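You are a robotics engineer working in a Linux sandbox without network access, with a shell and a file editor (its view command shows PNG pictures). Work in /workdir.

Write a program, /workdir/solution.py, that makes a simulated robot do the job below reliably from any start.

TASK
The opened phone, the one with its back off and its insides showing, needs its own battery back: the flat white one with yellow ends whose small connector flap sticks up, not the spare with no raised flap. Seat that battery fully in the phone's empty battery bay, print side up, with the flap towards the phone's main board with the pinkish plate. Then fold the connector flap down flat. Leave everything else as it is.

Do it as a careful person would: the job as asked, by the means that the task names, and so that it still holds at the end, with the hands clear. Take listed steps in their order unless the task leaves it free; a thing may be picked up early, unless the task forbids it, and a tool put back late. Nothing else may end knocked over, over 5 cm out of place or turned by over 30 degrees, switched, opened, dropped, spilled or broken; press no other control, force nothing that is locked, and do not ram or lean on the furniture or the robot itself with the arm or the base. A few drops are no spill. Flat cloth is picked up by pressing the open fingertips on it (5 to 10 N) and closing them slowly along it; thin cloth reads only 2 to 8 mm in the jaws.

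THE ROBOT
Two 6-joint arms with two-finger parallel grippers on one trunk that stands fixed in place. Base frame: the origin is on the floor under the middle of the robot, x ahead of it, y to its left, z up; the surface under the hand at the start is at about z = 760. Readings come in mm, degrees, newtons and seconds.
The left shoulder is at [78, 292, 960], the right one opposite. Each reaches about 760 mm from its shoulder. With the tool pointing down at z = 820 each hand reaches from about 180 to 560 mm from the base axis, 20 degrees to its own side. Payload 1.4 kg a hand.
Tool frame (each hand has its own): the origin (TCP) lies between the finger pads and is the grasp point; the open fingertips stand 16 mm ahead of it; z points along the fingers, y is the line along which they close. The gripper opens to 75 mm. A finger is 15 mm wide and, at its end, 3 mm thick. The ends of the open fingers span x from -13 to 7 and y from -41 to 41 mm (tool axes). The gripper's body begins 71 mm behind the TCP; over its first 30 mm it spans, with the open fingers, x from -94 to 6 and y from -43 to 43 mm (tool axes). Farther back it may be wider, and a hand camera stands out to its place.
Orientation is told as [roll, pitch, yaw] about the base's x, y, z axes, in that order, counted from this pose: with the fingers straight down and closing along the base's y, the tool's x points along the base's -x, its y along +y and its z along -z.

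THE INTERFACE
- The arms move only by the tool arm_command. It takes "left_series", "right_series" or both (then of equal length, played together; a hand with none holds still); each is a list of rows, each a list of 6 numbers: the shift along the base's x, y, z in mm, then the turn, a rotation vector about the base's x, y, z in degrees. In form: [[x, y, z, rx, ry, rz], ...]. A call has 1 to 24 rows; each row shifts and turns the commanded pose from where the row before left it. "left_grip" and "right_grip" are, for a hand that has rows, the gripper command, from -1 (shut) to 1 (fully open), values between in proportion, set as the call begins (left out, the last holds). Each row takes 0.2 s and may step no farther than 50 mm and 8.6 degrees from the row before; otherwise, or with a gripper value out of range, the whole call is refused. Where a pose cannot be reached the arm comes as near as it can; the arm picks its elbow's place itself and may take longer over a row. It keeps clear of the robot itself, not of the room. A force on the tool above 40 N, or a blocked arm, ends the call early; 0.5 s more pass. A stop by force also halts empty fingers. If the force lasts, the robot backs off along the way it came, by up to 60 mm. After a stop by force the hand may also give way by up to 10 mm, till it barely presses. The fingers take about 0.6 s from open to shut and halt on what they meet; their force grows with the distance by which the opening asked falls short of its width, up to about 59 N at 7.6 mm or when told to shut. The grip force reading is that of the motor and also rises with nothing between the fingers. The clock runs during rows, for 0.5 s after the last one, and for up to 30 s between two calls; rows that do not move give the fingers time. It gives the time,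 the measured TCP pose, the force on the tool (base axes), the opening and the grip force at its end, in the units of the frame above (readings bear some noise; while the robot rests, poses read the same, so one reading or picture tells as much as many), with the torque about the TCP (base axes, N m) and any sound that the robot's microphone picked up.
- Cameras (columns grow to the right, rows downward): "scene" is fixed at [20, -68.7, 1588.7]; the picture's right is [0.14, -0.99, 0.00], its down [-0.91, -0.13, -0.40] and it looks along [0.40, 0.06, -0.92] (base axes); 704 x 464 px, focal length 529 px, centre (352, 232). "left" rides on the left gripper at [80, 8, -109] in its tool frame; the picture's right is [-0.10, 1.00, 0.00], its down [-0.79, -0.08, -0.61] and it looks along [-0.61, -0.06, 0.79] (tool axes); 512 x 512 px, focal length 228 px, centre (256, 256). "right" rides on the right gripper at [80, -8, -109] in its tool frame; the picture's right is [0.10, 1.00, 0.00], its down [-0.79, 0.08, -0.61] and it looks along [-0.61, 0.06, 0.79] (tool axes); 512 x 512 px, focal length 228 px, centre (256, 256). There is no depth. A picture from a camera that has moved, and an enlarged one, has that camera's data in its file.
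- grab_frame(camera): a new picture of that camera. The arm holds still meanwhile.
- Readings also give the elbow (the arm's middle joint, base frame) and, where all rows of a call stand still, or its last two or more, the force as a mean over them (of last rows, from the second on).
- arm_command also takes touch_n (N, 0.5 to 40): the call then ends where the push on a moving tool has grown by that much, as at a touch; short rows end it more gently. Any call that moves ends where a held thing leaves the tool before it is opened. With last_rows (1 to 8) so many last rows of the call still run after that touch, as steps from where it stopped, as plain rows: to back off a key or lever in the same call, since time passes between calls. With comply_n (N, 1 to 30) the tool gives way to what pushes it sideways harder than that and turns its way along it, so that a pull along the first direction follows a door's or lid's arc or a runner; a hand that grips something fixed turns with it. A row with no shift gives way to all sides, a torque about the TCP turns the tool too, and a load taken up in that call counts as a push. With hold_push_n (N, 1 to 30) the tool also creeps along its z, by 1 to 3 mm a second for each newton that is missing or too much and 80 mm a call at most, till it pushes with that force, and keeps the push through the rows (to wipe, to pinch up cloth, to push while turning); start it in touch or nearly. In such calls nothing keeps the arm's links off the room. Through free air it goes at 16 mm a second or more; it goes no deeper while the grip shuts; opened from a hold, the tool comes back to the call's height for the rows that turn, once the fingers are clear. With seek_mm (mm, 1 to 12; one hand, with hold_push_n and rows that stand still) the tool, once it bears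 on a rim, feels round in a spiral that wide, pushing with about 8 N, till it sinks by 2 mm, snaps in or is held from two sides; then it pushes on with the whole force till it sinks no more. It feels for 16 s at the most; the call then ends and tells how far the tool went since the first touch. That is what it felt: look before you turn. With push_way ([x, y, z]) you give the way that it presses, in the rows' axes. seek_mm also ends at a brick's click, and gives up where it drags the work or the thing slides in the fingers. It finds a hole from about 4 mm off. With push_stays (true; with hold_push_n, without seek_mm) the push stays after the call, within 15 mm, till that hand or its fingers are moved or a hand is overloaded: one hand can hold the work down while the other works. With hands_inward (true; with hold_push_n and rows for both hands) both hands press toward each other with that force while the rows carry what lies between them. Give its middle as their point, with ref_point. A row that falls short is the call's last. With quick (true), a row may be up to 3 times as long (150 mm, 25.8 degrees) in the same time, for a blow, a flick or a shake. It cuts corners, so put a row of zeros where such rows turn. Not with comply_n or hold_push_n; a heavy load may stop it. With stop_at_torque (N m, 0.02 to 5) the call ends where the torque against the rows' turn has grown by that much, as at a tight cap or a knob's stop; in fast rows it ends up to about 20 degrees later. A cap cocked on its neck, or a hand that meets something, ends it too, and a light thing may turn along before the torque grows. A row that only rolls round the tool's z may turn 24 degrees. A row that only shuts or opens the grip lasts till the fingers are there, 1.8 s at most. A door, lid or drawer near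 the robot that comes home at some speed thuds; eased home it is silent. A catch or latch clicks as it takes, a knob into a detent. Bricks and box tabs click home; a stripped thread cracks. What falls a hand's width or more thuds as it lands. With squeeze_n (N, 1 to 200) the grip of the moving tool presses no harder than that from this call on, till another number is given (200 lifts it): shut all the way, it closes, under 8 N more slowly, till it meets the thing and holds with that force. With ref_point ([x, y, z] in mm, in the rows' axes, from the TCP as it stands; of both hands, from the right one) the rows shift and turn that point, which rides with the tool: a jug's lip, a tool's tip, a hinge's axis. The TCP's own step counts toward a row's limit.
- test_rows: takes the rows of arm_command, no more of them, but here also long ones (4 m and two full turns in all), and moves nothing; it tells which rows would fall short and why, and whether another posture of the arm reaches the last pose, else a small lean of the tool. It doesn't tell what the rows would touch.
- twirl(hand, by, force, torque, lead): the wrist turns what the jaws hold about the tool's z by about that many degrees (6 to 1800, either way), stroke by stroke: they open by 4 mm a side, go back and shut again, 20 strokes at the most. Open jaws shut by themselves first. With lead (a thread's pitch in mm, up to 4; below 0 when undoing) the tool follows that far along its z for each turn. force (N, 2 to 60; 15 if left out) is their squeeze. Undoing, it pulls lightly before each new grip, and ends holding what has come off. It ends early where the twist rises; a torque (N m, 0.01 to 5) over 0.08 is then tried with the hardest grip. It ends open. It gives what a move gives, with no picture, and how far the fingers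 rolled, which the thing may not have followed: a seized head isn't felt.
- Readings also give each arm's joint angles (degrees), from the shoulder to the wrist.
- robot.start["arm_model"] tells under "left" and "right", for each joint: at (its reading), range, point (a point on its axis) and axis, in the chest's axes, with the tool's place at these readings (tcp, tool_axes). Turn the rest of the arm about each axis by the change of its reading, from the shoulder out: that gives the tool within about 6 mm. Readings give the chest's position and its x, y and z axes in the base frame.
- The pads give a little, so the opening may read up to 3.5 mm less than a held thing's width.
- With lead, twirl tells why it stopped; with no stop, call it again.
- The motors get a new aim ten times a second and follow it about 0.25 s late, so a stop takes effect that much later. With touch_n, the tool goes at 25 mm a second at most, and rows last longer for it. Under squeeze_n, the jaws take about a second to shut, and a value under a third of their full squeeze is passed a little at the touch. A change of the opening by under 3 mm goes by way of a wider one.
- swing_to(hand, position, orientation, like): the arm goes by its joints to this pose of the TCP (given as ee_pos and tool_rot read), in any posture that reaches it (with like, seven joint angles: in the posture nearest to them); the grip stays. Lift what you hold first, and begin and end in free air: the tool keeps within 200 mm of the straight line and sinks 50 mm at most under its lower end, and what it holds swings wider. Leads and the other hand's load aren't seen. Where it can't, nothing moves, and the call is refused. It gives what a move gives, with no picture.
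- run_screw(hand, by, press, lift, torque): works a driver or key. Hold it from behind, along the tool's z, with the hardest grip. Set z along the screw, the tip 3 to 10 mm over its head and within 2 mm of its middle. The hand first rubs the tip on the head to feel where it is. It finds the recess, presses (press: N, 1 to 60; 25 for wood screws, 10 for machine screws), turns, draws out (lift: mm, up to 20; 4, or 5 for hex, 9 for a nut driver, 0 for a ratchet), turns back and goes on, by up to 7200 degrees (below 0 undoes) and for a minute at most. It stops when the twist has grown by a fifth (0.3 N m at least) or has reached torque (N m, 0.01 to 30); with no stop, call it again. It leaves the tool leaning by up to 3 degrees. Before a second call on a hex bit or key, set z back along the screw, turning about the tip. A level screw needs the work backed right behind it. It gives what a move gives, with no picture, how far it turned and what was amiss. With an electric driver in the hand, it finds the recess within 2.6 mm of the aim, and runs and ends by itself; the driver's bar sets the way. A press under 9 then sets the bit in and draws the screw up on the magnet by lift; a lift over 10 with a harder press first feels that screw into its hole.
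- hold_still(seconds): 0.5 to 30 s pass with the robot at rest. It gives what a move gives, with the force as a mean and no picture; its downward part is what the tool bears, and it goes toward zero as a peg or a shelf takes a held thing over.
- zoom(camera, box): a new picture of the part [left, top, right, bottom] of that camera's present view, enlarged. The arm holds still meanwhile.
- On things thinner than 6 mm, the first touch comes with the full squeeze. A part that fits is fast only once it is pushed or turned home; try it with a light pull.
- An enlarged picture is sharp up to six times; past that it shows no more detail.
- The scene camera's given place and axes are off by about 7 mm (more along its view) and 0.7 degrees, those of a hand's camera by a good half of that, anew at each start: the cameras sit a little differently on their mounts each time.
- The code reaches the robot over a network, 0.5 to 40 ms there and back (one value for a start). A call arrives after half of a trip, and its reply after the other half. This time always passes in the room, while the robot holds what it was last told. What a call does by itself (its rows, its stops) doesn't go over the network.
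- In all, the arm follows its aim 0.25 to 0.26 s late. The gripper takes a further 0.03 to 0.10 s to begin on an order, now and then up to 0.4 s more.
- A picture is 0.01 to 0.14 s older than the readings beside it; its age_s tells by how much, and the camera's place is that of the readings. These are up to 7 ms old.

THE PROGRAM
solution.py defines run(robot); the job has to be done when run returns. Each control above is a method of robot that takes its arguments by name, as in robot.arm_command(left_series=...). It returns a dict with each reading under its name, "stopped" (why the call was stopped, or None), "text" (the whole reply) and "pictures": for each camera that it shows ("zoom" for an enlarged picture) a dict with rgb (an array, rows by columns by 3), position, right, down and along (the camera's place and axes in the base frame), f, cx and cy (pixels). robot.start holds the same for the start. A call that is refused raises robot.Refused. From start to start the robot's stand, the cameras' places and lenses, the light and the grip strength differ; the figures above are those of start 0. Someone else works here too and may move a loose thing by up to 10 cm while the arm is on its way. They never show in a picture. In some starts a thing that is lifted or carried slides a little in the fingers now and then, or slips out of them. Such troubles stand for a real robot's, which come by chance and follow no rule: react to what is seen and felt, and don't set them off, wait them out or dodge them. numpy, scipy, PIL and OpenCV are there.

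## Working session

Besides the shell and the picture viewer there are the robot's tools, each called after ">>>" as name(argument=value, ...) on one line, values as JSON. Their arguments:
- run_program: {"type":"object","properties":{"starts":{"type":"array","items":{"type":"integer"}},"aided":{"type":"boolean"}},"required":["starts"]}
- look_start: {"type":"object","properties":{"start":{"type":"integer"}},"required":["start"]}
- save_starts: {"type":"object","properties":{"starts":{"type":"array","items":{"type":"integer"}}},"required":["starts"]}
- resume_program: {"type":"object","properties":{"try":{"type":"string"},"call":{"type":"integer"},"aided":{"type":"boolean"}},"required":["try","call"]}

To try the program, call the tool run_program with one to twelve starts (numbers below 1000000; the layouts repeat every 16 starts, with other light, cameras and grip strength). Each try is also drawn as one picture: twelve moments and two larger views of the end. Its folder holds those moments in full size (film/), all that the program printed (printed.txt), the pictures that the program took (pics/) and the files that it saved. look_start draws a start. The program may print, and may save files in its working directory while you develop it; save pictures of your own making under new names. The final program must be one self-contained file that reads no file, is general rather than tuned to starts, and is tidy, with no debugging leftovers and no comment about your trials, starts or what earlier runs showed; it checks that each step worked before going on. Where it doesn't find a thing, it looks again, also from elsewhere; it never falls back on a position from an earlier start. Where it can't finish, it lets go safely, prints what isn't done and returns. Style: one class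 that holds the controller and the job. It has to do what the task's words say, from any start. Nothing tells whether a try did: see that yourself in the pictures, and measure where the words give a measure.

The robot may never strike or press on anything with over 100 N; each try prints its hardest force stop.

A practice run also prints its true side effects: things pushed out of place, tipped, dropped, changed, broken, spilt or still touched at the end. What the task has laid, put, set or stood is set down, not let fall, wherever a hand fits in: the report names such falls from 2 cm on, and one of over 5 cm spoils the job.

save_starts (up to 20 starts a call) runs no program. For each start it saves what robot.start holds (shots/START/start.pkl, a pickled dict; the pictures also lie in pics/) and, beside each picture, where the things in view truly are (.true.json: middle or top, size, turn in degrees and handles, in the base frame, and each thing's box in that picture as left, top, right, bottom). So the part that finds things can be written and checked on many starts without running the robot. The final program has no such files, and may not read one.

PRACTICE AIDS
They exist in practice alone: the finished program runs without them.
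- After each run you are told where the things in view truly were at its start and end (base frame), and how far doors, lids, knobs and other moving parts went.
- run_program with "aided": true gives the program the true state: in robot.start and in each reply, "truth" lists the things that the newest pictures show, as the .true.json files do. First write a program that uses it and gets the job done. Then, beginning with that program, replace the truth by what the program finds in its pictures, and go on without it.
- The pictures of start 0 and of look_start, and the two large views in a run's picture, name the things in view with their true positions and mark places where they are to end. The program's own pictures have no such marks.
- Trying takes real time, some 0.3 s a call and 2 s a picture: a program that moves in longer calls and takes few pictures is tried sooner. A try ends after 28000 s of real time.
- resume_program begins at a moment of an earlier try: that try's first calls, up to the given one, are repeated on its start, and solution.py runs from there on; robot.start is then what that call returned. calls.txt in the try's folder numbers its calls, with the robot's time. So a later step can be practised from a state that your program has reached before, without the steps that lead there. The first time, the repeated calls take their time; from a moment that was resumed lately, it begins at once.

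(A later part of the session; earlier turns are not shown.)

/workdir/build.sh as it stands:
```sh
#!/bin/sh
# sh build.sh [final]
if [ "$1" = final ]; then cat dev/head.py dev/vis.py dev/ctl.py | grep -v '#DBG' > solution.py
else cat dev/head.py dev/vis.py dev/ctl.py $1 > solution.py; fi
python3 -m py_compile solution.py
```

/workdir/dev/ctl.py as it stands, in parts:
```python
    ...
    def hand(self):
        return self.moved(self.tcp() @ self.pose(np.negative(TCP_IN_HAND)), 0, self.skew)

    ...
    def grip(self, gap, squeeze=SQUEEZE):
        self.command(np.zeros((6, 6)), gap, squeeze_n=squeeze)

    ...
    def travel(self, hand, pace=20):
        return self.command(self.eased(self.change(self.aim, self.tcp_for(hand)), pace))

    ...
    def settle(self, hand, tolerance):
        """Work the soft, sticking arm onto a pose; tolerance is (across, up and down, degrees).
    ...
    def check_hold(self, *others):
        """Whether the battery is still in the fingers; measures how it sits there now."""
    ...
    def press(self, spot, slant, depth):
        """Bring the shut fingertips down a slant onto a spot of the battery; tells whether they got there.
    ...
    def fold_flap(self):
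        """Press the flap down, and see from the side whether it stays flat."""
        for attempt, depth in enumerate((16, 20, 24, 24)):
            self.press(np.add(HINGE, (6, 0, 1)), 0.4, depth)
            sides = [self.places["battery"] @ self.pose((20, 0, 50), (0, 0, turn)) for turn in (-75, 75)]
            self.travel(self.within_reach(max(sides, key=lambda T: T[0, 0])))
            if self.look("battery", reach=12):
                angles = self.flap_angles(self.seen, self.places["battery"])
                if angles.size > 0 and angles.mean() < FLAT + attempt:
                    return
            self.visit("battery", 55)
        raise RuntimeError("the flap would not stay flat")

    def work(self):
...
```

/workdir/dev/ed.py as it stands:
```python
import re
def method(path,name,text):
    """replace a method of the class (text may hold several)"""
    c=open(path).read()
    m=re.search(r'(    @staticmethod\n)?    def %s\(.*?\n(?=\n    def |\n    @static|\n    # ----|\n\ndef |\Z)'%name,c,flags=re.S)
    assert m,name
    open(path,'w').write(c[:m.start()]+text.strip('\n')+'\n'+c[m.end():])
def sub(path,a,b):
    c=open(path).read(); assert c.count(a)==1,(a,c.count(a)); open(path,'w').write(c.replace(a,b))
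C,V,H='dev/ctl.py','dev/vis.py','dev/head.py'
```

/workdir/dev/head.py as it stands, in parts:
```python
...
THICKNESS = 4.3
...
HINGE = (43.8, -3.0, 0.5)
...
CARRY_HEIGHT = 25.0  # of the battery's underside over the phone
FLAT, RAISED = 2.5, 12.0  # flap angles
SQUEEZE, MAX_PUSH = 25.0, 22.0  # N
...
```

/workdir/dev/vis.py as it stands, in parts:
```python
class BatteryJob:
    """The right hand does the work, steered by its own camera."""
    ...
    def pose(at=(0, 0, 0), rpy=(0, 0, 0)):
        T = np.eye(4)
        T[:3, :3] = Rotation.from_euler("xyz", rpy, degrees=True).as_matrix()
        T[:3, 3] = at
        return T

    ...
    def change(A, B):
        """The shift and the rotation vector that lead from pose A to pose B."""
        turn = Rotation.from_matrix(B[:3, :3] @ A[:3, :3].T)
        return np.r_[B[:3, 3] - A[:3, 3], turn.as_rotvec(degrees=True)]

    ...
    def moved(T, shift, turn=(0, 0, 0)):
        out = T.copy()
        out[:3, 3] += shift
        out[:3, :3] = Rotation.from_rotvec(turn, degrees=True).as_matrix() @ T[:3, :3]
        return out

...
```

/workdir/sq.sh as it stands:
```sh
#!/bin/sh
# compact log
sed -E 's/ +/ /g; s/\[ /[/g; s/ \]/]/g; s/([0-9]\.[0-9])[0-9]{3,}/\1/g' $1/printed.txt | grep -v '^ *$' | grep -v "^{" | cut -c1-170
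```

```bash
cd /workdir && cat > /tmp/e3.py <<'EOF'
import sys; sys.path.insert(0,'dev')
from ed import *
sub(C,'''        for depth in (8, 10, 14, 18):
            self.press(np.add(HINGE, (6, 0, 1)), 0.4, depth)''','''        for attempt, depth in enumerate((16, 20, 24, 24)):
            self.press(np.add(HINGE, (6, 0, 1)), 0.4, depth)''')
sub(C,'angles.mean() < FLAT:','angles.mean() < FLAT + attempt:')
sub(H,'FLAT, RAISED = 5.0, 12.0','FLAT, RAISED = 2.5, 12.0')
EOF
python3 /tmp/e3.py
cat > dev/inj.py <<'EOF'


class Faulty(BatteryJob):
    """development only: lets go of the battery at a wrong place once or twice"""
    def lay_in(self):
        if not self.faults:
            return BatteryJob.lay_in(self)
        f = self.faults.pop(0); print("INJECT", f)
        goal = lambda h, off=(0, 0, 0): self.places["phone"] @ self.pose((off[0], off[1], THICKNESS + h), (0, 0, off[2])) @ np.linalg.inv(self.held)
        if np.isscalar(f):
            d = self.change(self.hand(), goal(29)) * f
            self.travel(self.moved(self.hand(), d[:3] + (0, 0, 3), d[3:]), 12)
        else:
            self.travel(goal(29), 12); self.check_hold("phone"); self.settle(goal(10, f), (1, 2, 1)); self.check_hold("phone"); self.settle(goal(4, f), (.7, 1.5, 1))
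        self.grip(72)


def run(robot):
    import pickle, random
    job = Faulty(robot)
    rnd = random.Random(int(abs(sum(robot.start['pictures']['scene']['position'])) * 10))
    job.faults = [round(rnd.uniform(0.15, 1.0), 2), round(rnd.uniform(0.15, 1.0), 2),
                  [round(rnd.gauss(0, 6)), round(rnd.gauss(0, 6)), round(rnd.gauss(0, 5))]]
    job.work(); pickle.dump(job.fits, open("fits.pkl", "wb")); print('\n' * 1500)
EOF
sh build.sh dev/inj.py
```

```text
(no output)
```

>>> run_program(starts=[26,27,28,29,32,35])

```text
start 26: the program ran to its end; ended at 149 s after 142 calls; force stops 0; side effects: none; picture: runs/014_start26/film.png
truly, at the start (base frame, mm): opened phone middle [300.0, 37.0, 766.0], turned -101.0 degrees; dark blue phone middle [453.0, -142.0, 903.0], turned -120.0 degrees; multimeter hold button middle [321.0, -208.0, 799.0], slid to -0.0 (shut 0.0, open 2.0); screen glue tube middle [338.0, -125.0, 771.0], turned -171.0 degrees; glue tube cap middle [273.0, -136.0, 772.0], turned -171.0 degrees; black test probe middle [334.0, -179.0, 769.0], turned 179.0 degrees; multimeter dial middle [291.0, -225.0, 801.0], turned to 0.0 degrees (shut 0.0, open 225.0); red test probe middle [354.0, -158.0, 766.0], turned -160.0 degrees; looped white cable middle [383.0, -56.0, 770.0]; phone stand middle [456.0, -144.0, 835.0], turned -120.0 degrees; brass nozzle middle [378.0, -168.0, 766.0], turned -134.0 degrees; flux tin middle [399.0, -66.0, 768.0], turned -90.0 degrees; multimeter light button middle [318.0, -247.0, 799.0], slid to -0.0 (shut 0.0, open 2.0); multimeter middle [297.0, -226.0, 787.0], turned -95.0 degrees; red needle pick middle [435.0, -73.0, 765.0], turned -147.0 degrees; yellow jumper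 wire spool middle [405.0, -192.0, 769.0], turned -90.0 degrees
truly, at the end (base frame, mm): opened phone middle [300.0, 37.0, 766.0], turned -101.0 degrees; battery connector middle [311.0, 77.0, 771.0], turned to -0.1 degrees (shut 0.0, open 70.0); multimeter dial middle [291.0, -225.0, 801.0], turned to 0.0 degrees (shut 0.0, open 225.0); multimeter hold button middle [321.0, -208.0, 799.0], slid to -0.0 (shut 0.0, open 2.0); multimeter light button middle [318.0, -247.0, 799.0], slid to -0.0 (shut 0.0, open 2.0); black test lead middle [213.0, -212.0, 787.0]; multimeter middle [297.0, -226.0, 787.0], turned -95.0 degrees; dark blue phone middle [453.0, -142.0, 903.0], turned -120.0 degrees; left mouse button middle [290.0, -285.0, 786.0], turned to -0.0 degrees (shut 0.0, open 1.0); solder reel middle [375.0, 283.0, 778.0], turned -90.0 degrees; mouse wheel middle [295.0, -295.0, 782.0], turned to 0.0 degrees (shut 0.0, open 360.0); right mouse button middle [292.0, -307.0, 786.0], turned to -0.0 degrees (shut 0.0, open 1.0); black test probe middle [334.0, -179.0, 769.0], turned 179.0 degrees; computer mouse middle [267.0, -299.0, 777.0], turned -83.0 degrees; glue tube cap middle [273.0, -136.0, 772.0], turned -171.0 degrees; red test probe middle [354.0, -158.0, 766.0], turned -160.0 degrees
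truly, parts that move: multimeter hold button slides from 0 (shut) to 2 (open) mm: -0 at the start, -0 to -0 on the way, -0 at the end; multimeter dial turns from 0 (shut) to 225 (open) degrees: 0 at the start, 0 to 0 on the way, 0 at the end; multimeter light button slides from 0 (shut) to 2 (open) mm: -0 at the start, -0 to -0 on the way, -0 at the end; left mouse button turns from 0 (shut) to 1 (open) degrees: -0 at the start, -0 to -0 on the way, -0 at the end; mouse wheel turns from 0 (shut) to 360 (open) degrees: 0 at the start, 0 to 0 on the way, 0 at the end; right mouse button turns from 0 (shut) to 1 (open) degrees: -0 at the start, -0 to -0 on the way, -0 at the end; battery connector turns from 0 (shut) to 70 (open) degrees: 40 at the start, -0.1 to 40 on the way, -0.1 at the end; opened phone volume button slides from 0 (shut) to 1 (open) mm: -0 at the start, -0 to -0 on the way, -0 at the end
4299477325412 [ 1.03 -0.37  0.25 -0.23 -0.35  0.16]
    . 139.2 [307.85  81.02 788.72   0.14   0.68  79.51] lag [-0.2  1.5  7.3] [-0.3, -0.3, -0.9] 0.6 0.0 
    . 142.9 [297.4   53.47 814.65  -0.58   0.46   5.1 ] lag [ 1.4 -0.5  5.7] [4.3, 5.4, -0.3] 0.6 0.1 
  fit battery 12 1.0 [296.67  30.81 774.69  -0.23  -0.14  79.17]
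  flap 0.89 [-2  0  2  4]
in bay [-0.7  -2.01  2.56 -0.25 -0.01 -0.41] [ 0.97 -0.07] [2.68 2.41 2.7  2.43]
  fit battery 3 1.0 [296.66  30.83 774.65  -0.23  -0.19  79.18]
  fit phone 3 0.98 [296.62  30.59 774.74  -0.12  -0.12  79.42]
in bay [ 0.24 -0.   -0.09 -0.11 -0.07 -0.24] [1.53 2.07] [-0.08 -0.2   0.02 -0.09]
The battery is seated and its flap lies flat.
    . 144.9 [295.92  52.06 850.66  -1.27   1.18   5.09] lag [1.3 1.2 9.3] [-0.5, 1.0, -2.0] 0.6 0.0 
    . 146.1 [261.02  52.65 914.25  -0.39   0.35   2.75] lag [-1.1 -0.7  5.8] [5.7, 5.8, 1.4] 0.6 0.1 
    . 149.0 [ 262.4  -217.5   988.85    0.06    0.06    0.06] lag [-2.4 -2.5  1.1] [3.2, 2.4, 1.7] 0.6 0.0

start 27: the program ran to its end; ended at 309 s after 317 calls; force stops 0; side effects: none; picture: runs/014_start27/film.png
truly, at the start (base frame, mm): opened phone middle [350.0, 37.0, 766.0], turned -101.0 degrees; battery connector middle [543.0, 25.0, 788.0], turned to 40.0 degrees (shut 0.0, open 70.0); multimeter hold button middle [371.0, -208.0, 799.0], slid to -0.0 (shut 0.0, open 2.0); dark blue phone middle [503.0, -142.0, 903.0], turned -120.0 degrees; multimeter dial middle [341.0, -225.0, 801.0], turned to 0.0 degrees (shut 0.0, open 225.0); multimeter light button middle [368.0, -247.0, 799.0], slid to -0.0 (shut 0.0, open 2.0); black test probe middle [384.0, -179.0, 769.0], turned 179.0 degrees; multimeter middle [347.0, -226.0, 787.0], turned -95.0 degrees; glue tube cap middle [323.0, -136.0, 772.0], turned -171.0 degrees; screen glue tube middle [388.0, -125.0, 771.0], turned -171.0 degrees; red test probe middle [404.0, -158.0, 766.0], turned -160.0 degrees; black test lead middle [263.0, -212.0, 787.0]; brass nozzle middle [428.0, -168.0, 766.0], turned -134.0 degrees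; phone stand middle [506.0, -144.0, 835.0], turned -120.0 degrees; left mouse button middle [340.0, -285.0, 786.0], turned to -0.0 degrees (shut 0.0, open 1.0); yellow jumper wire spool middle [455.0, -192.0, 769.0], turned -90.0 degrees
truly, at the end (base frame, mm): opened phone middle [350.0, 37.0, 766.0], turned -101.0 degrees; battery connector middle [360.0, 77.0, 771.0], turned to -0.3 degrees (shut 0.0, open 70.0); black test lead middle [263.0, -212.0, 787.0]; multimeter dial middle [341.0, -225.0, 801.0], turned to 0.0 degrees (shut 0.0, open 225.0); multimeter hold button middle [371.0, -208.0, 799.0], slid to -0.0 (shut 0.0, open 2.0); multimeter light button middle [368.0, -247.0, 799.0], slid to -0.0 (shut 0.0, open 2.0); left mouse button middle [340.0, -285.0, 786.0], turned to -0.0 degrees (shut 0.0, open 1.0); multimeter middle [347.0, -226.0, 787.0], turned -95.0 degrees; mouse wheel middle [345.0, -295.0, 782.0], turned to 0.0 degrees (shut 0.0, open 360.0); right mouse button middle [342.0, -307.0, 786.0], turned to -0.0 degrees (shut 0.0, open 1.0); computer mouse middle [317.0, -299.0, 777.0], turned -83.0 degrees; solder reel middle [425.0, 283.0, 778.0], turned -90.0 degrees; glue tube cap middle [323.0, -136.0, 772.0], turned -171.0 degrees; black test probe middle [384.0, -179.0, 769.0], turned 179.0 degrees; dark blue phone middle [503.0, -142.0, 903.0], turned -120.0 degrees; red test probe middle [404.0, -158.0, 766.0], turned -160.0 degrees
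truly, parts that move: battery connector turns from 0 (shut) to 70 (open) degrees: 40 at the start, -0.5 to 40 on the way, -0.3 at the end; multimeter hold button slides from 0 (shut) to 2 (open) mm: -0 at the start, -0 to -0 on the way, -0 at the end; multimeter dial turns from 0 (shut) to 225 (open) degrees: 0 at the start, 0 to 0 on the way, 0 at the end; multimeter light button slides from 0 (shut) to 2 (open) mm: -0 at the start, -0 to -0 on the way, -0 at the end; left mouse button turns from 0 (shut) to 1 (open) degrees: -0 at the start, -0 to -0 on the way, -0 at the end; mouse wheel turns from 0 (shut) to 360 (open) degrees: 0 at the start, 0 to 0 on the way, 0 at the end; right mouse button turns from 0 (shut) to 1 (open) degrees: -0 at the start, -0 to -0 on the way, -0 at the end; opened phone volume button slides from 0 (shut) to 1 (open) mm: -0 at the start, -0 to -0 on the way, -0 at the end
7098820750443 [-0.4  -0.53  0.41 -0.15 -5.4  -0.29]
    . 298.9 [363.08  69.46 791.79   0.05  -4.49  81.39] lag [2.  6.  5.1] [-1.7, -2.0, -1.2] 0.0 40.7 
    . 302.4 [354.58  43.38 817.03  -0.92   0.46   7.01] lag [2.9 3.5 4. ] [1.8, 2.7, -0.5] 0.0 41.4 
  fit battery 12 1.0 [353.76  24.57 771.86   0.24   0.07  82.06]
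  flap 0.94 [-4 -2  0  2  4]
in bay [-0.32  0.75 -1.64 -0.09  0.08  1.25] [0.89 0.54] [-1.53 -1.63 -1.65 -1.75]
  fit battery 3 1.0 [353.78  24.55 771.78   0.17   0.06  82.07]
  fit phone 3 0.97 [353.72  24.32 771.93   0.35   0.13  80.62]
in bay [ 0.24 -0.02 -0.15 -0.18 -0.06  1.44] [0.87 1.14] [-0.1 -0.3 -0.  -0.2]
The battery is seated and its flap lies flat.
    . 304.3 [352.06  39.63 855.66  -1.73   1.37   6.96] lag [2.3 3.5 4.4] [0.5, 0.7, -1.7] 0.0 40.6 
    . 305.8 [263.56  36.8  917.43  -1.03   0.11   3.09] lag [-3.6  2.5  2.6] [4.7, 5.8, 0.8] 0.0 41.3 
    . 308.6 [ 261.78 -222.59  990.52   -0.4     0.34   -0.8 ] lag [-1.9  2.5 -0.5] [0.5, 1.9, -1.0] 0.0 40.8

start 28: the program ran to its end; ended at 441 s after 479 calls; force stops 0; side effects: none; picture: runs/014_start28/film.png
truly, at the start (base frame, mm): opened phone middle [300.0, 37.0, 766.0], turned -101.0 degrees; battery connector middle [493.0, 25.0, 788.0], turned to 40.0 degrees (shut 0.0, open 70.0); dark blue phone power button middle [440.0, -179.0, 921.0], slid to -0.0 (shut 0.0, open 1.0); dark blue phone middle [453.0, -142.0, 903.0], turned -120.0 degrees; phone stand middle [456.0, -144.0, 835.0], turned -120.0 degrees; multimeter hold button middle [321.0, -208.0, 799.0], slid to -0.0 (shut 0.0, open 2.0); screen glue tube middle [338.0, -125.0, 771.0], turned -171.0 degrees; brass nozzle middle [378.0, -168.0, 766.0], turned -134.0 degrees; red test probe middle [354.0, -158.0, 766.0], turned -160.0 degrees; black test probe middle [334.0, -179.0, 769.0], turned 179.0 degrees; multimeter dial middle [291.0, -225.0, 801.0], turned to 0.0 degrees (shut 0.0, open 225.0); yellow jumper wire spool middle [405.0, -192.0, 769.0], turned -90.0 degrees; multimeter light button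 middle [318.0, -247.0, 799.0], slid to -0.0 (shut 0.0, open 2.0); flux tin middle [399.0, -66.0, 768.0], turned -90.0 degrees; looped white cable middle [383.0, -56.0, 770.0]; glue tube cap middle [273.0, -136.0, 772.0], turned -171.0 degrees
truly, at the end (base frame, mm): opened phone middle [300.0, 36.0, 766.0], turned -101.0 degrees; battery connector middle [312.0, 74.0, 776.0], turned to 39.9 degrees (shut 0.0, open 70.0); multimeter dial middle [291.0, -225.0, 801.0], turned to 0.0 degrees (shut 0.0, open 225.0); multimeter hold button middle [321.0, -208.0, 799.0], slid to -0.0 (shut 0.0, open 2.0); multimeter light button middle [318.0, -247.0, 799.0], slid to -0.0 (shut 0.0, open 2.0); black test lead middle [213.0, -212.0, 787.0]; dark blue phone middle [453.0, -142.0, 903.0], turned -120.0 degrees; multimeter middle [298.0, -225.0, 787.0], turned -95.0 degrees; solder reel middle [374.0, 283.0, 778.0], turned -90.0 degrees; left mouse button middle [290.0, -285.0, 786.0], turned to -0.0 degrees (shut 0.0, open 1.0); mouse wheel middle [295.0, -295.0, 782.0], turned to 0.0 degrees (shut 0.0, open 360.0); right mouse button middle [292.0, -307.0, 786.0], turned to -0.0 degrees (shut 0.0, open 1.0); black test probe middle [334.0, -179.0, 769.0], turned 179.0 degrees; computer mouse middle [267.0, -299.0, 777.0], turned -83.0 degrees; glue tube cap middle [273.0, -136.0, 772.0], turned -171.0 degrees; red test probe middle [354.0, -158.0, 766.0], turned -160.0 degrees
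truly, parts that move: battery connector turns from 0 (shut) to 70 (open) degrees: 40 at the start, 39.9 to 40 on the way, 39.9 at the end; dark blue phone power button slides from 0 (shut) to 1 (open) mm: -0 at the start, -0 to -0 on the way, -0 at the end; multimeter hold button slides from 0 (shut) to 2 (open) mm: -0 at the start, -0 to -0 on the way, -0 at the end; multimeter dial turns from 0 (shut) to 225 (open) degrees: 0 at the start, 0 to 0 on the way, 0 at the end; multimeter light button slides from 0 (shut) to 2 (open) mm: -0 at the start, -0 to -0 on the way, -0 at the end; left mouse button turns from 0 (shut) to 1 (open) degrees: -0 at the start, -0 to -0 on the way, -0 at the end; mouse wheel turns from 0 (shut) to 360 (open) degrees: 0 at the start, 0 to 0 on the way, 0 at the end; right mouse button turns from 0 (shut) to 1 (open) degrees: -0 at the start, -0 to -0 on the way, -0 at the end
9   0.15  76.12] lag [ 1.8 -0.  -4.1] [-2.4, -4.1, 0.4] 0.0 6.1 
    . 430.6 [257.59  31.46 773.12  -0.28  -0.06  76.12] lag [ 1.8 -0.1 -3.9] [-4.4, -6.3, 1.1] 0.0 6.4 
    . 431.3 [259.9   31.49 773.91  -0.28  -0.15  75.99] lag [ 1.2 -0.4 -4.5] [-2.7, -4.5, 0.0] 0.0 5.6 
    . 432.0 [261.52  31.88 773.61  -0.39  -0.16  75.88] lag [ 1.3 -1.4 -4.6] [-3.2, -3.2, 0.1] 0.0 6.1 
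    . 432.7 [262.52  31.48 773.51  -0.39  -0.16  75.88] lag [ 0.9 -2.  -4.6] [-3.8, -5.9, 0.6] 0.0 5.7 
    . 434.8 [261.29  29.29 794.33  -0.08   0.63  75.88] lag [1.1 2.  5.2] [4.1, 8.0, -2.1] 0.0 6.0 
Not done: the battery is not seated and its flap is not folded down (the battery would not go into the bay).
    . 436.6 [260.33  27.11 854.85   0.22   1.74  76.  ] lag [0.8 1.9 5.2] [-0.5, -1.1, -2.6] 0.0 6.3 
    . 438.7 [258.39  26.81 915.33  -0.28   0.96  38.72] lag [1.5 0.1 4.7] [3.7, 6.3, 0.1] 0.0 6.2 
    . 441.4 [ 261.74 -217.45  991.4     0.34   -0.4    -0.12] lag [-1.6 -2.5 -1.4] [1.2, 2.9, 0.9] 0.0 5.6

start 29: the program ran to its end; ended at 253 s after 261 calls; force stops 0; side effects: none; picture: runs/014_start29/film.png
truly, at the start (base frame, mm): opened phone middle [350.0, 37.0, 766.0], turned -101.0 degrees; glue tube cap middle [323.0, -136.0, 772.0], turned -171.0 degrees; screen glue tube middle [388.0, -125.0, 771.0], turned -171.0 degrees; multimeter hold button middle [371.0, -208.0, 799.0], slid to -0.0 (shut 0.0, open 2.0); dark blue phone middle [503.0, -142.0, 903.0], turned -120.0 degrees; multimeter dial middle [341.0, -225.0, 801.0], turned to 0.0 degrees (shut 0.0, open 225.0); black test probe middle [384.0, -179.0, 769.0], turned 179.0 degrees; red test probe middle [404.0, -158.0, 766.0], turned -160.0 degrees; black test lead middle [263.0, -212.0, 787.0]; looped white cable middle [433.0, -56.0, 770.0]; multimeter middle [348.0, -225.0, 787.0], turned -95.0 degrees; flux tin middle [449.0, -66.0, 768.0], turned -90.0 degrees; screen film middle [351.0, 42.0, 762.0], turned -101.0 degrees; multimeter light button middle [368.0, -247.0, 799.0], slid to -0.0 (shut 0.0, open 2.0); brass nozzle middle [428.0, -168.0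, 766.0], turned -134.0 degrees; red rubber work mat middle [389.0, 35.0, 761.0], turned -90.0 degrees
truly, at the end (base frame, mm): opened phone middle [350.0, 36.0, 766.0], turned -101.0 degrees; battery connector middle [360.0, 76.0, 771.0], turned to -0.2 degrees (shut 0.0, open 70.0); black test lead middle [263.0, -212.0, 787.0]; multimeter dial middle [341.0, -225.0, 801.0], turned to 0.0 degrees (shut 0.0, open 225.0); multimeter hold button middle [371.0, -208.0, 799.0], slid to -0.0 (shut 0.0, open 2.0); multimeter light button middle [368.0, -247.0, 799.0], slid to -0.0 (shut 0.0, open 2.0); multimeter middle [348.0, -225.0, 787.0], turned -95.0 degrees; left mouse button middle [340.0, -285.0, 786.0], turned to -0.0 degrees (shut 0.0, open 1.0); mouse wheel middle [345.0, -295.0, 782.0], turned to 0.0 degrees (shut 0.0, open 360.0); glue tube cap middle [323.0, -136.0, 772.0], turned -171.0 degrees; right mouse button middle [342.0, -307.0, 786.0], turned to -0.0 degrees (shut 0.0, open 1.0); solder reel middle [424.0, 283.0, 778.0], turned -90.0 degrees; computer mouse middle [317.0, -299.0, 777.0], turned -83.0 degrees; black test probe middle [384.0, -179.0, 769.0], turned 179.0 degrees; dark blue phone middle [503.0, -142.0, 903.0], turned -120.0 degrees; red test probe middle [404.0, -158.0, 766.0], turned -160.0 degrees
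truly, parts that move: multimeter hold button slides from 0 (shut) to 2 (open) mm: -0 at the start, -0 to -0 on the way, -0 at the end; multimeter dial turns from 0 (shut) to 225 (open) degrees: 0 at the start, 0 to 0 on the way, 0 at the end; multimeter light button slides from 0 (shut) to 2 (open) mm: -0 at the start, -0 to -0 on the way, -0 at the end; left mouse button turns from 0 (shut) to 1 (open) degrees: -0 at the start, -0 to -0 on the way, -0 at the end; mouse wheel turns from 0 (shut) to 360 (open) degrees: 0 at the start, 0 to 0 on the way, 0 at the end; right mouse button turns from 0 (shut) to 1 (open) degrees: -0 at the start, -0 to -0 on the way, -0 at the end; battery connector turns from 0 (shut) to 70 (open) degrees: 40 at the start, -0.2 to 40 on the way, -0.2 at the end; opened phone power button slides from 0 (shut) to 1 (open) mm: -0 at the start, -0 to -0 on the way, -0 at the end
56027481323 [-0.1   0.46  0.5   0.01 -5.36  0.13]
    . 243.8 [360.48  67.92 791.4    0.3   -4.6   80.3 ] lag [1.4 1.7 5.6] [1.5, 1.3, -1.5] 0.0 0.1 
    . 247.5 [351.13  42.34 819.75  -0.85   0.13   6.03] lag [ 3.2 -1.5  1.3] [1.1, 2.2, -0.3] 0.0 0.0 
  fit battery 12 1.0 [352.05  19.99 772.81   0.21  -0.23  79.86]
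  flap 0.93 [-4 -2  0  2  4]
in bay [ 0.67 -0.48 -0.25  0.28 -0.08  1.07] [0.64 0.95] [-0.47 -0.15 -0.35 -0.03]
  fit battery 3 1.0 [352.02  19.97 772.8    0.24  -0.25  79.87]
  fit phone 3 0.97 [351.98  19.74 772.87   0.31  -0.18  78.56]
in bay [ 0.23  0.   -0.07 -0.07 -0.07  1.31] [0.96 1.25] [-0.08 -0.16  0.02 -0.06]
The battery is seated and its flap lies flat.
    . 249.2 [351.38  44.24 864.34  -0.87  -0.07   6.2 ] lag [-0.2 -1.9 -4.3] [5.8, 6.0, 0.8] 0.0 0.1 
    . 250.7 [261.71  46.92 918.63  -0.68  -0.58   3.5 ] lag [-1.5 -2.9  1.4] [2.2, 2.0, -0.7] 0.0 0.1 
    . 253.4 [ 260.84 -215.69  994.33   -0.06   -0.34    0.11] lag [-0.7 -4.3 -4.3] [0.7, 1.9, 0.0] 0.0 0.1

start 32: the program ran to its end; ended at 327 s after 321 calls; force stops 0; side effects: none; picture: runs/014_start32/film.png
truly, at the start (base frame, mm): opened phone middle [300.0, -13.0, 766.0], turned -101.0 degrees; battery connector middle [493.0, -25.0, 788.0], turned to 40.0 degrees (shut 0.0, open 70.0); dark blue phone middle [453.0, -192.0, 903.0], turned -120.0 degrees; multimeter hold button middle [321.0, -258.0, 799.0], slid to -0.0 (shut 0.0, open 2.0); multimeter dial middle [291.0, -275.0, 801.0], turned to 0.0 degrees (shut 0.0, open 225.0); multimeter light button middle [318.0, -297.0, 799.0], slid to -0.0 (shut 0.0, open 2.0); phone stand middle [456.0, -194.0, 835.0], turned -120.0 degrees; black test probe middle [334.0, -229.0, 769.0], turned 179.0 degrees; red test probe middle [354.0, -208.0, 766.0], turned -160.0 degrees; screen glue tube middle [338.0, -175.0, 771.0], turned -171.0 degrees; multimeter middle [297.0, -276.0, 787.0], turned -95.0 degrees; brass nozzle middle [378.0, -218.0, 766.0], turned -134.0 degrees; glue tube cap middle [273.0, -186.0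, 772.0], turned -171.0 degrees; yellow jumper wire spool middle [405.0, -242.0, 769.0], turned -90.0 degrees; looped white cable middle [383.0, -106.0, 770.0]; white screwdriver middle [399.0, -299.0, 765.0], turned 100.0 degrees
truly, at the end (base frame, mm): opened phone middle [300.0, -15.0, 766.0], turned -101.0 degrees; battery connector middle [311.0, 25.0, 771.0], turned to 0.3 degrees (shut 0.0, open 70.0); multimeter dial middle [291.0, -275.0, 801.0], turned to 0.0 degrees (shut 0.0, open 225.0); dark blue phone middle [453.0, -192.0, 903.0], turned -120.0 degrees; multimeter hold button middle [321.0, -258.0, 799.0], slid to -0.0 (shut 0.0, open 2.0); multimeter light button middle [318.0, -297.0, 799.0], slid to -0.0 (shut 0.0, open 2.0); black test lead middle [213.0, -262.0, 787.0]; multimeter middle [297.0, -276.0, 787.0], turned -95.0 degrees; solder reel middle [375.0, 233.0, 778.0], turned -90.0 degrees; glue tube cap middle [273.0, -186.0, 772.0], turned -171.0 degrees; black test probe middle [334.0, -229.0, 769.0], turned 179.0 degrees; left mouse button middle [290.0, -335.0, 786.0], turned to -0.0 degrees (shut 0.0, open 1.0); screen glue tube middle [338.0, -175.0, 771.0], turned -171.0 degrees; red test probe middle [354.0, -208.0, 766.0], turned -160.0 degrees; mouse wheel middle [295.0, -345.0, 782.0], turned to 0.0 degrees (shut 0.0, open 360.0); right mouse button middle [292.0, -357.0, 786.0], turned to -0.0 degrees (shut 0.0, open 1.0)
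truly, parts that move: battery connector turns from 0 (shut) to 70 (open) degrees: 40 at the start, -0.6 to 40 on the way, 0.3 at the end; multimeter hold button slides from 0 (shut) to 2 (open) mm: -0 at the start, -0 to -0 on the way, -0 at the end; multimeter dial turns from 0 (shut) to 225 (open) degrees: 0 at the start, 0 to 0 on the way, 0 at the end; multimeter light button slides from 0 (shut) to 2 (open) mm: -0 at the start, -0 to -0 on the way, -0 at the end; left mouse button turns from 0 (shut) to 1 (open) degrees: -0 at the start, -0 to -0 on the way, -0 at the end; mouse wheel turns from 0 (shut) to 360 (open) degrees: 0 at the start, 0 to 0 on the way, 0 at the end; right mouse button turns from 0 (shut) to 1 (open) degrees: -0 at the start, -0 to -0 on the way, -0 at the end; opened phone volume button slides from 0 (shut) to 1 (open) mm: -0 at the start, -0 to -0 on the way, -0 at the end
[0.5, -0.3, 8.1] 0.6 0.1 
    . 315.3 [298.02  13.97 772.69   1.45  -0.33   5.45] lag [-0.1 -5.3 42.7] [2.2, 3.8, 0.7] 0.6 0.1 
  fit battery 12 1.0 [294.71 -14.77 771.94  -0.76  -0.51  80.15]
  flap 0.0 [-4 -2  0  2  4  6  8 10 12 14 16 18 20 22 24 26 28 30 32 34 36 38 40 42 44 46 48 50 52 54 56 58 60 62 64 66 68 70]
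    . 316.3 [297.68  15.01 772.21   1.94  -0.24   5.56] lag [ 0.3 -0.9 39.7] [1.8, 1.8, 1.7] 0.8 0.2 
lean (0, 0, 0) [40.54]
    . 319.9 [291.6  -16.44 780.93   1.26   0.46  79.35] lag [ 2.7  1.6 46. ] [3.0, 3.8, -1.8] 0.6 0.1 
  fit battery 24 1.0 [292.45 -11.64 768.52  -0.44  -0.17  80.26]
Not done: the flap is not folded down (the flap would not stay flat).
    . 322.0 [290.02 -17.55 857.34   1.48   0.86  79.64] lag [1.5 1.  2.7] [-0.8, -1.9, -3.7] 0.6 0.1 
    . 324.2 [259.52 -16.51 918.23  -0.39   0.63  40.7 ] lag [ 0.4 -1.2  1.8] [-3.5, -3.1, -2.1] 0.6 0.0 
    . 326.5 [ 261.47 -217.83  991.06   -0.8     0.35    0.91] lag [-1.6 -2.4 -1.1] [1.1, 0.7, -0.1] 0.6 0.0

start 35: the program ran to its end; ended at 225 s after 219 calls; force stops 0; side effects: none; picture: runs/014_start35/film.png
truly, at the start (base frame, mm): opened phone middle [300.0, -13.0, 766.0], turned -101.0 degrees; battery connector middle [493.0, -25.0, 788.0], turned to 40.0 degrees (shut 0.0, open 70.0); solder reel middle [375.0, 233.0, 778.0], turned -90.0 degrees; dark blue phone middle [453.0, -192.0, 903.0], turned -120.0 degrees; sleeved phone display middle [464.0, 207.0, 782.0], turned -147.0 degrees; black USB plug middle [421.0, 263.0, 765.0], turned 55.0 degrees; steel shim middle [407.0, 267.0, 761.0], turned -89.0 degrees; thin blue wire middle [492.0, 147.0, 773.0]; heat tape roll middle [447.0, 261.0, 766.0], turned -90.0 degrees; glue tube cap middle [273.0, -186.0, 772.0], turned -171.0 degrees; screen glue tube middle [338.0, -175.0, 771.0], turned -171.0 degrees; multimeter hold button middle [321.0, -258.0, 799.0], slid to -0.0 (shut 0.0, open 2.0); red tape liner middle [465.0, 84.0, 762.0], turned -160.0 degrees; looped white cable middle [383.0, -106.0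, 770.0]; red spares box middle [506.0, 186.0, 769.0], turned -142.0 degrees; multimeter dial middle [291.0, -275.0, 801.0], turned to 0.0 degrees (shut 0.0, open 225.0)
truly, at the end (base frame, mm): opened phone middle [300.0, -13.0, 766.0], turned -101.0 degrees; battery connector middle [311.0, 27.0, 771.0], turned to -0.3 degrees (shut 0.0, open 70.0); multimeter dial middle [291.0, -275.0, 801.0], turned to 0.0 degrees (shut 0.0, open 225.0); dark blue phone middle [453.0, -192.0, 903.0], turned -120.0 degrees; multimeter hold button middle [321.0, -258.0, 799.0], slid to -0.0 (shut 0.0, open 2.0); black test lead middle [213.0, -262.0, 787.0]; multimeter light button middle [318.0, -297.0, 799.0], slid to -0.0 (shut 0.0, open 2.0); glue tube cap middle [273.0, -186.0, 772.0], turned -171.0 degrees; multimeter middle [297.0, -276.0, 787.0], turned -95.0 degrees; solder reel middle [375.0, 233.0, 778.0], turned -90.0 degrees; black test probe middle [334.0, -229.0, 769.0], turned 179.0 degrees; screen glue tube middle [338.0, -175.0, 771.0], turned -171.0 degrees; left mouse button middle [290.0, -335.0, 786.0], turned to -0.0 degrees (shut 0.0, open 1.0); red test probe middle [354.0, -208.0, 766.0], turned -160.0 degrees; mouse wheel middle [295.0, -345.0, 782.0], turned to 0.0 degrees (shut 0.0, open 360.0); steel shim middle [407.0, 267.0, 761.0], turned -89.0 degrees
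truly, parts that move: battery connector turns from 0 (shut) to 70 (open) degrees: 40 at the start, -0.3 to 40 on the way, -0.3 at the end; multimeter hold button slides from 0 (shut) to 2 (open) mm: -0 at the start, -0 to -0 on the way, -0 at the end; multimeter dial turns from 0 (shut) to 225 (open) degrees: 0 at the start, 0 to 0 on the way, 0 at the end; multimeter light button slides from 0 (shut) to 2 (open) mm: -0 at the start, -0 to -0 on the way, -0 at the end; left mouse button turns from 0 (shut) to 1 (open) degrees: -0 at the start, -0 to -0 on the way, -0 at the end; mouse wheel turns from 0 (shut) to 360 (open) degrees: 0 at the start, 0 to 0 on the way, 0 at the end; opened phone volume button slides from 0 (shut) to 1 (open) mm: -0 at the start, -0 to -0 on the way, -0 at the end; opened phone power button slides from 0 (shut) to 1 (open) mm: -0 at the start, -0 to -0 on the way, -0 at the end
304197578700723 [ 2.25 -1.27 -2.13 -0.59 -0.53  0.13]
    . 215.5 [316.09  14.15 786.37   0.45   0.52  81.6 ] lag [0.8 3.  9. ] [0.0, -0.8, -1.8] 0.4 0.1 
    . 219.3 [307.28 -13.79 817.09  -0.24   1.25   7.47] lag [ 1.1 -0.1  4.9] [3.1, 2.7, -0.8] 0.4 0.0 
  fit battery 12 1.0 [300.52 -31.6  774.2    0.55  -0.63  81.24]
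  flap 0.91 [-4 -2  0  2  4]
in bay [ 1.51  1.8   0.76 -0.21 -0.29 -0.47] [0.14 0.09] [0.66 0.43 1.1  0.87]
  fit battery 3 1.0 [300.51 -31.58 774.21   0.5   -0.64  81.26]
  fit phone 3 0.96 [300.4  -31.82 774.41   0.67  -0.66  81.53]
in bay [ 0.25 -0.07 -0.2  -0.18  0.01 -0.27] [1.5  1.97] [-0.09 -0.29 -0.12 -0.31]
The battery is seated and its flap lies flat.
    . 221.1 [305.4  -15.58 852.32  -0.79   1.95   7.4 ] lag [1.7 1.6 7.7] [-2.4, -3.0, -2.7] 0.4 0.0 
    . 222.5 [262.22 -15.32 915.46  -0.22   0.35   3.84] lag [-2.3 -0.3  4.5] [5.7, 5.7, 0.6] 0.4 0.1 
    . 224.8 [ 261.99 -217.98  988.45    0.17    0.06    0.17] lag [-2.  -2.   1.5] [2.3, 2.5, 0.6] 0.4 0.1
```

```bash
cd /workdir && for s in 26 27 28 29 32 35; do echo == $s; sh sq.sh runs/014_start$s | grep -B1 -E "INJ|LIE" | grep -E "INJ|LIE|in bay" | tr '\n' ' ' | sed 's/in bay/\n/g' | cut -c1-130; echo; done
```

```text
== 26
LIE elsewhere INJECT 0.95 
 [-3.82 -10.74 4.53 -0.47 0.2 -4.26] [-4.15 -11.67] [4.95 4.42 4.64 4.11] LIE elsewhere INJECT 0.98 
 [0.49 -1.67 2.3 -4.36 0.32 -0.23] [1.3 0.49] [4.96 0.13 4.47 -0.36] LIE rim 
 [0.48 -1.56 -0.04 -0.24 0.29 -0.26] [1.27 0.49] [0.32 0.05 -0.13 -0.4] LIE in 

== 27
LIE elsewhere INJECT 0.33 LIE elsewhere INJECT 0.48 LIE elsewhere INJECT [1, -5, 3] 
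 [0.37 -3.05 2.44 -4.41 0.43 2.18] [0.34 -2.36] [5.21 0.33 4.55 -0.34] LIE rim 
 [0.48 -2.02 2.41 -4.46 0.47 2.04] [0.3 -1.22] [5.24 0.3 4.51 -0.43] LIE rim 
 [0.6 -1.61 2.4 -4.39 0.52 2.12] [0.14 -0.88] [5.23 0.37 4.43 -0.44] LIE rim 
 [0.29 -0.8 -0.07 -0.2 0.37 1.45] [0.82 0.35] [0.33 0.1 -0.25 -0.47] LIE in 

== 28
LIE elsewhere INJECT 0.74 LIE elsewhere INJECT 0.36 
 [-3.59 -28.34 4.82 -0.85 0.27 -10.8] [-6.86 -33.77] [5.5 4.56 5.09 4.14] LIE elsewhere INJECT [-2, 3, -3] 
 [-1.62 3.07 4.11 2.92 3.27 -2.86] [-1.26 -2.93] [5. 8.23 -0.02 3.22] LIE rim 
 [0.18 2.68 2.55 3.74 0.53 -3.03] [0.09 -2.65] [0.89 5.03 0.08 4.22] LIE rim 
 [-0.03 1.08 2.51 3.78 0.81 -2.49] [0.51 -0.65] [1.04 5.23 -0.21 3.98] LIE rim 
 [-0.03 1.14 2.55 3.43 0.82 -2.5] [0.51 -0.72] [1.28 5.08 0.01 3.81] LIE rim 
 [0.05 1.02 2.39 3.52 0.61 -2.48] [0.5 -0.58] [0.91 4.8 -0.03 3.86] LIE rim 
 [0. 1.02 2.43 3.53 0.7 -2.48] [0.55 -0.58] [1.01 4.92 -0.07 3.85] LIE rim 
 [0.03 0.2 2.61 3.63 0.85 -2.43] [0.55 0.28] [1.26 5.27 -0.05 3.97] LIE rim 
 [0.04 0.21 2.58 3.62 0.78 -2.43] [0.53 0.27] [1.17 5.18 -0.02 3.99] LIE rim 
 [0.12 0.14 2.37 3.72 0.6 -2.4] [0.47 0.36] [0.77 4.89 -0.15 3.98] LIE rim 
 [0.09 0.14 2.41 3.72 0.64 -2.41] [0.5 0.35] [0.85 4.97 -0.14 3.98] LIE rim 
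 [0.1 0.15 2.41 3.7 0.55 -2.4] [0.49 0.35] [0.79 4.89 -0.06 4.04] LIE rim 
 [0.04 0.16 2.54 3.63 0.7 -2.42] [0.54 0.33] [1.07 5.09 -0.01 4.01] LIE rim 
 [0.12 0.07 2.34 3.9 0.5 -2.43] [0.46 0.42] [0.56 4.88 -0.21 4.12] LIE rim 

== 29
LIE elsewhere INJECT 0.76 LIE elsewhere INJECT 0.63 
 [-5.64 -13.38 4.42 -0.4 0.29 -6.11] [-6.86 -15.63] [4.86 4.42 4.41 3.98] LIE elsewhere INJECT [4, 4, 7] 
 [5.12 4.05 3.78 2.6 -2.85 7.18] [-6.86 -7.] [0.16 3.03 4.53 7.41] LIE rim 
 [-0.52 3.77 2.34 3.98 0.07 2.67] [-0.04 -3.46] [0.19 4.6 0.08 4.49] LIE rim 
 [-0.77 3.07 2.41 3.72 0.17 2.26] [-0.08 -2.46] [0.48 4.61 0.22 4.34] LIE rim 
 [-0.55 0.53 -0.04 -0.24 0.19 1.27] [0.66 0.75] [0.24 -0.02 -0.05 -0.32] LIE in 

== 32
LIE elsewhere INJECT 0.29 LIE elsewhere INJECT 0.87 
 [-1.24 -14.55 4.49 -0.4 0.17 -6.82] [-2.79 -17.3] [4.85 4.4 4.58 4.14] LIE elsewhere INJECT [9, 3, 4] 
 [9.3 2.31 3.53 1.97 -2.96 4.12] [-9.56 -3.12] [0.17 2.34 4.71 6.88] LIE rim 
 [9.26 2.29 3.6 2.02 -2.91 4.12] [-9.53 -3.09] [0.25 2.48 4.72 6.95] LIE rim 
 [9.34 2.32 3.39 2.16 -3.08 4.14] [-9.62 -3.13] [-0.17 2.23 4.56 6.95] LIE rim 
 [9.33 2.3 3.44 2.13 -3.03 4.12] [-9.6 -3.1] [-0.07 2.29 4.59 6.94] LIE rim 
 [-0.56 -0.05 -0.14 -0.09 0.13 -0.1] [1.28 2.12] [0.01 -0.09 -0.19 -0.29] LIE in 

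== 35
LIE elsewhere INJECT 0.31 LIE elsewhere INJECT 0.61 LIE elsewhere INJECT [-4, -2, 0] 
 [-2.56 -0.46 2.17 -0.09 3.06 1.51] [-1.43 0.64] [4.57 4.47 -0.14 -0.23] LIE rim 
 [-2.6 -0.45 2.2 0.01 3.04 1.53] [-1.47 0.63] [4.53 4.54 -0.13 -0.12] LIE rim 
 [-2.6 -0.45 2.21 -0.11 3.05 1.5] [-1.45 0.66] [4.61 4.49 -0.07 -0.19] LIE rim 
 [-2.63 -0.44 2.29 -0.15 3.07 1.53] [-1.51 0.65] [4.73 4.56 0.01 -0.15] LIE rim 
 [0.03 -0.06 -0.05 -0.22 0.21 -0.28] [1.72 1.98] [0.23 -0.02 -0.09 -0.33] LIE in 
```

```bash
cd /workdir && sh sq.sh runs/014_start32 | grep -n -E "heard|pressed|LIE" | cut -c1-150; n=$(sh sq.sh runs/014_start32 | grep -n pressed | sed -n 2p | cut -d: -f1); sh sq.sh runs/014_start32 | sed -n "$((n-18)),$((n+8))p" | cut -c1-120
```

```text
26:LIE elsewhere
64:LIE elsewhere
98:LIE elsewhere
146:LIE rim
166:LIE rim
185:LIE rim
204:LIE rim
262:LIE in
275: . 180.2 [294.89 -12.17 767.61 -0.39 -0.12 80.21] lag [-0.3 -3.4 -4.9] [-0.4, 0.9, 3.5] 0.6 0.2 heard: snap
281:pressed True -0.1 [0.17 -0.73 0.27 0.11 -0.11 -0.03]
302: . 199.2 [306.6 38.41 769.72 -0.34 -0.4 80.39] lag [-1.9 -1.4 -10.1] [-1.4, -1.4, 4.2] 0.8 0.2 heard: thud
319:pressed True -2.4 [1.03 -0.7 0.35 -1. 0.2 0.15]
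358:pressed True -2.4 [2.01 -1.17 0.42 -0.93 -0.38 0.26]
397:pressed True -2.3 [-1.32 -0.43 0.38 -0.61 0.42 0.32]
436:pressed True -2.0 [-0.2 -0.91 0.41 -0.62 -0.1 0.19]
 . 198.5 [306.3 38.44 771.12 -0.36 -0.47 80.39] lag [-1.6 -1.4 -9.] [-3.0, -4.3, 3.1] 0.8 0.2 
 . 199.2 [306.6 38.41 769.72 -0.34 -0.4 80.39] lag [-1.9 -1.4 -10.1] [-1.4, -1.4, 4.2] 0.8 0.2 heard: thud
 . 199.9 [306.6 38.51 769.52 -0.34 -0.4 80.39] lag [-1.9 -1.5 -12.4] [-1.7, -2.5, 4.9] 0.8 0.0 
 . 200.7 [306.6 38.51 769.32 -0.34 -0.4 80.39] lag [-1.9 -1.5 -14.7] [-2.9, -3.4, 5.5] 0.8 0.2 
 . 201.4 [306.6 38.91 769.12 -0.34 -0.4 80.5] lag [-1.9 -1.9 -17.] [-2.3, -3.4, 7.2] 0.8 0.6 
 . 202.1 [306.62 38.91 769.01 -0.46 -0.38 80.5] lag [-1.9 -1.9 -19.4] [-3.6, -4.2, 7.0] 0.8 0.1 
 . 202.8 [306.62 38.88 768.81 -0.46 -0.3 80.5] lag [-1.9 -1.9 -21.7] [-2.5, -4.8, 8.7] 0.8 0.4 
 . 203.6 [306.75 38.77 768.61 -0.55 -0.28 80.5] lag [-2. -1.8 -24.] [-3.1, -4.9, 9.6] 0.8 0.3 
 . 204.3 [306.87 38.64 768.31 -0.68 -0.17 80.39] lag [-2.1 -1.7 -26.2] [-1.6, -2.4, 10.8] 0.8 0.3 
 . 205.0 [306.87 38.64 768.11 -0.68 -0.17 80.39] lag [-2.1 -1.7 -28.5] [-1.0, -1.2, 11.5] 0.8 0.4 
 . 205.8 [306.77 38.71 767.71 -0.69 -0.06 80.5] lag [-2. -1.8 -30.6] [-1.0, -1.8, 14.0] 0.8 0.6 
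 . 206.5 [307.17 38.64 767.81 -0.68 -0.17 80.39] lag [-2.4 -1.7 -33.2] [0.1, 0.3, 13.0] 0.8 0.4 
 . 207.2 [307.27 38.52 767.41 -0.68 -0.09 80.39] lag [-2.5 -1.6 -35.3] [-4.4, -4.1, 14.3] 0.8 0.4 
 . 207.9 [307.67 38.31 767.51 -0.68 -0.09 80.39] lag [-2.9 -1.4 -37.9] [-3.7, -5.1, 15.8] 0.8 0.1 
 . 208.6 [307.59 38.41 767.31 -0.74 -0.06 80.39] lag [-2.8 -1.5 -40.2] [-2.2, -3.2, 16.7] 0.8 0.1 
 . 209.4 [307.59 38.41 767.21 -0.74 -0.06 80.39] lag [-2.8 -1.5 -42.6] [-2.9, -3.2, 17.6] 0.8 0.3 
 . 210.1 [307.51 38.52 767.01 -0.85 0.22 80.39] lag [-2.7 -1.7 -44.9] [-3.8, -3.3, 17.8] 0.8 0.4 
 fit battery 3 1.0 [295.22 -10.94 765.18 0.14 0.01 80.22]
pressed True -2.4 [1.03 -0.7 0.35 -1. 0.2 0.15]
 . 211.8 [307.44 38.55 768.61 -0.96 0.12 80.39] lag [0.1 0. 22.4] [0.2, 0.2, 10.3] 0.8 0.6 
 . 215.5 [300.71 15.85 772.2 2.06 -0.73 5.7] lag [-1.8 -6.5 43.] [3.0, 3.0, -0.6] 0.6 0.0 
 fit battery 12 1.0 [295.56 -14.21 771.48 -0.8 -0.44 80.26]
 flap 0.0 [-4 -2 0 2 4 6 8 10 12 14 16 18 20 22 24 26 28 30 32 34 36 38 40 42 44 46 48 50 52 54 56 58 60 62 64 66 68 70]
 . 216.6 [300.74 17.37 772.23 2.83 -0.92 5.72] lag [0. -1.3 39.3] [3.9, 4.6, 2.6] 0.8 0.1 
lean (0, 0, 0) [40.49]
 . 220.1 [290.92 -17.28 776.73 1.19 0.57 79.87] lag [4.3 3. 49.8] [2.0, 3.1, -1.5] 0.6 0.1 
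 fit battery 24 1.0 [292.91 -10.79 768.26 -0.56 -0.06 80.34]
```

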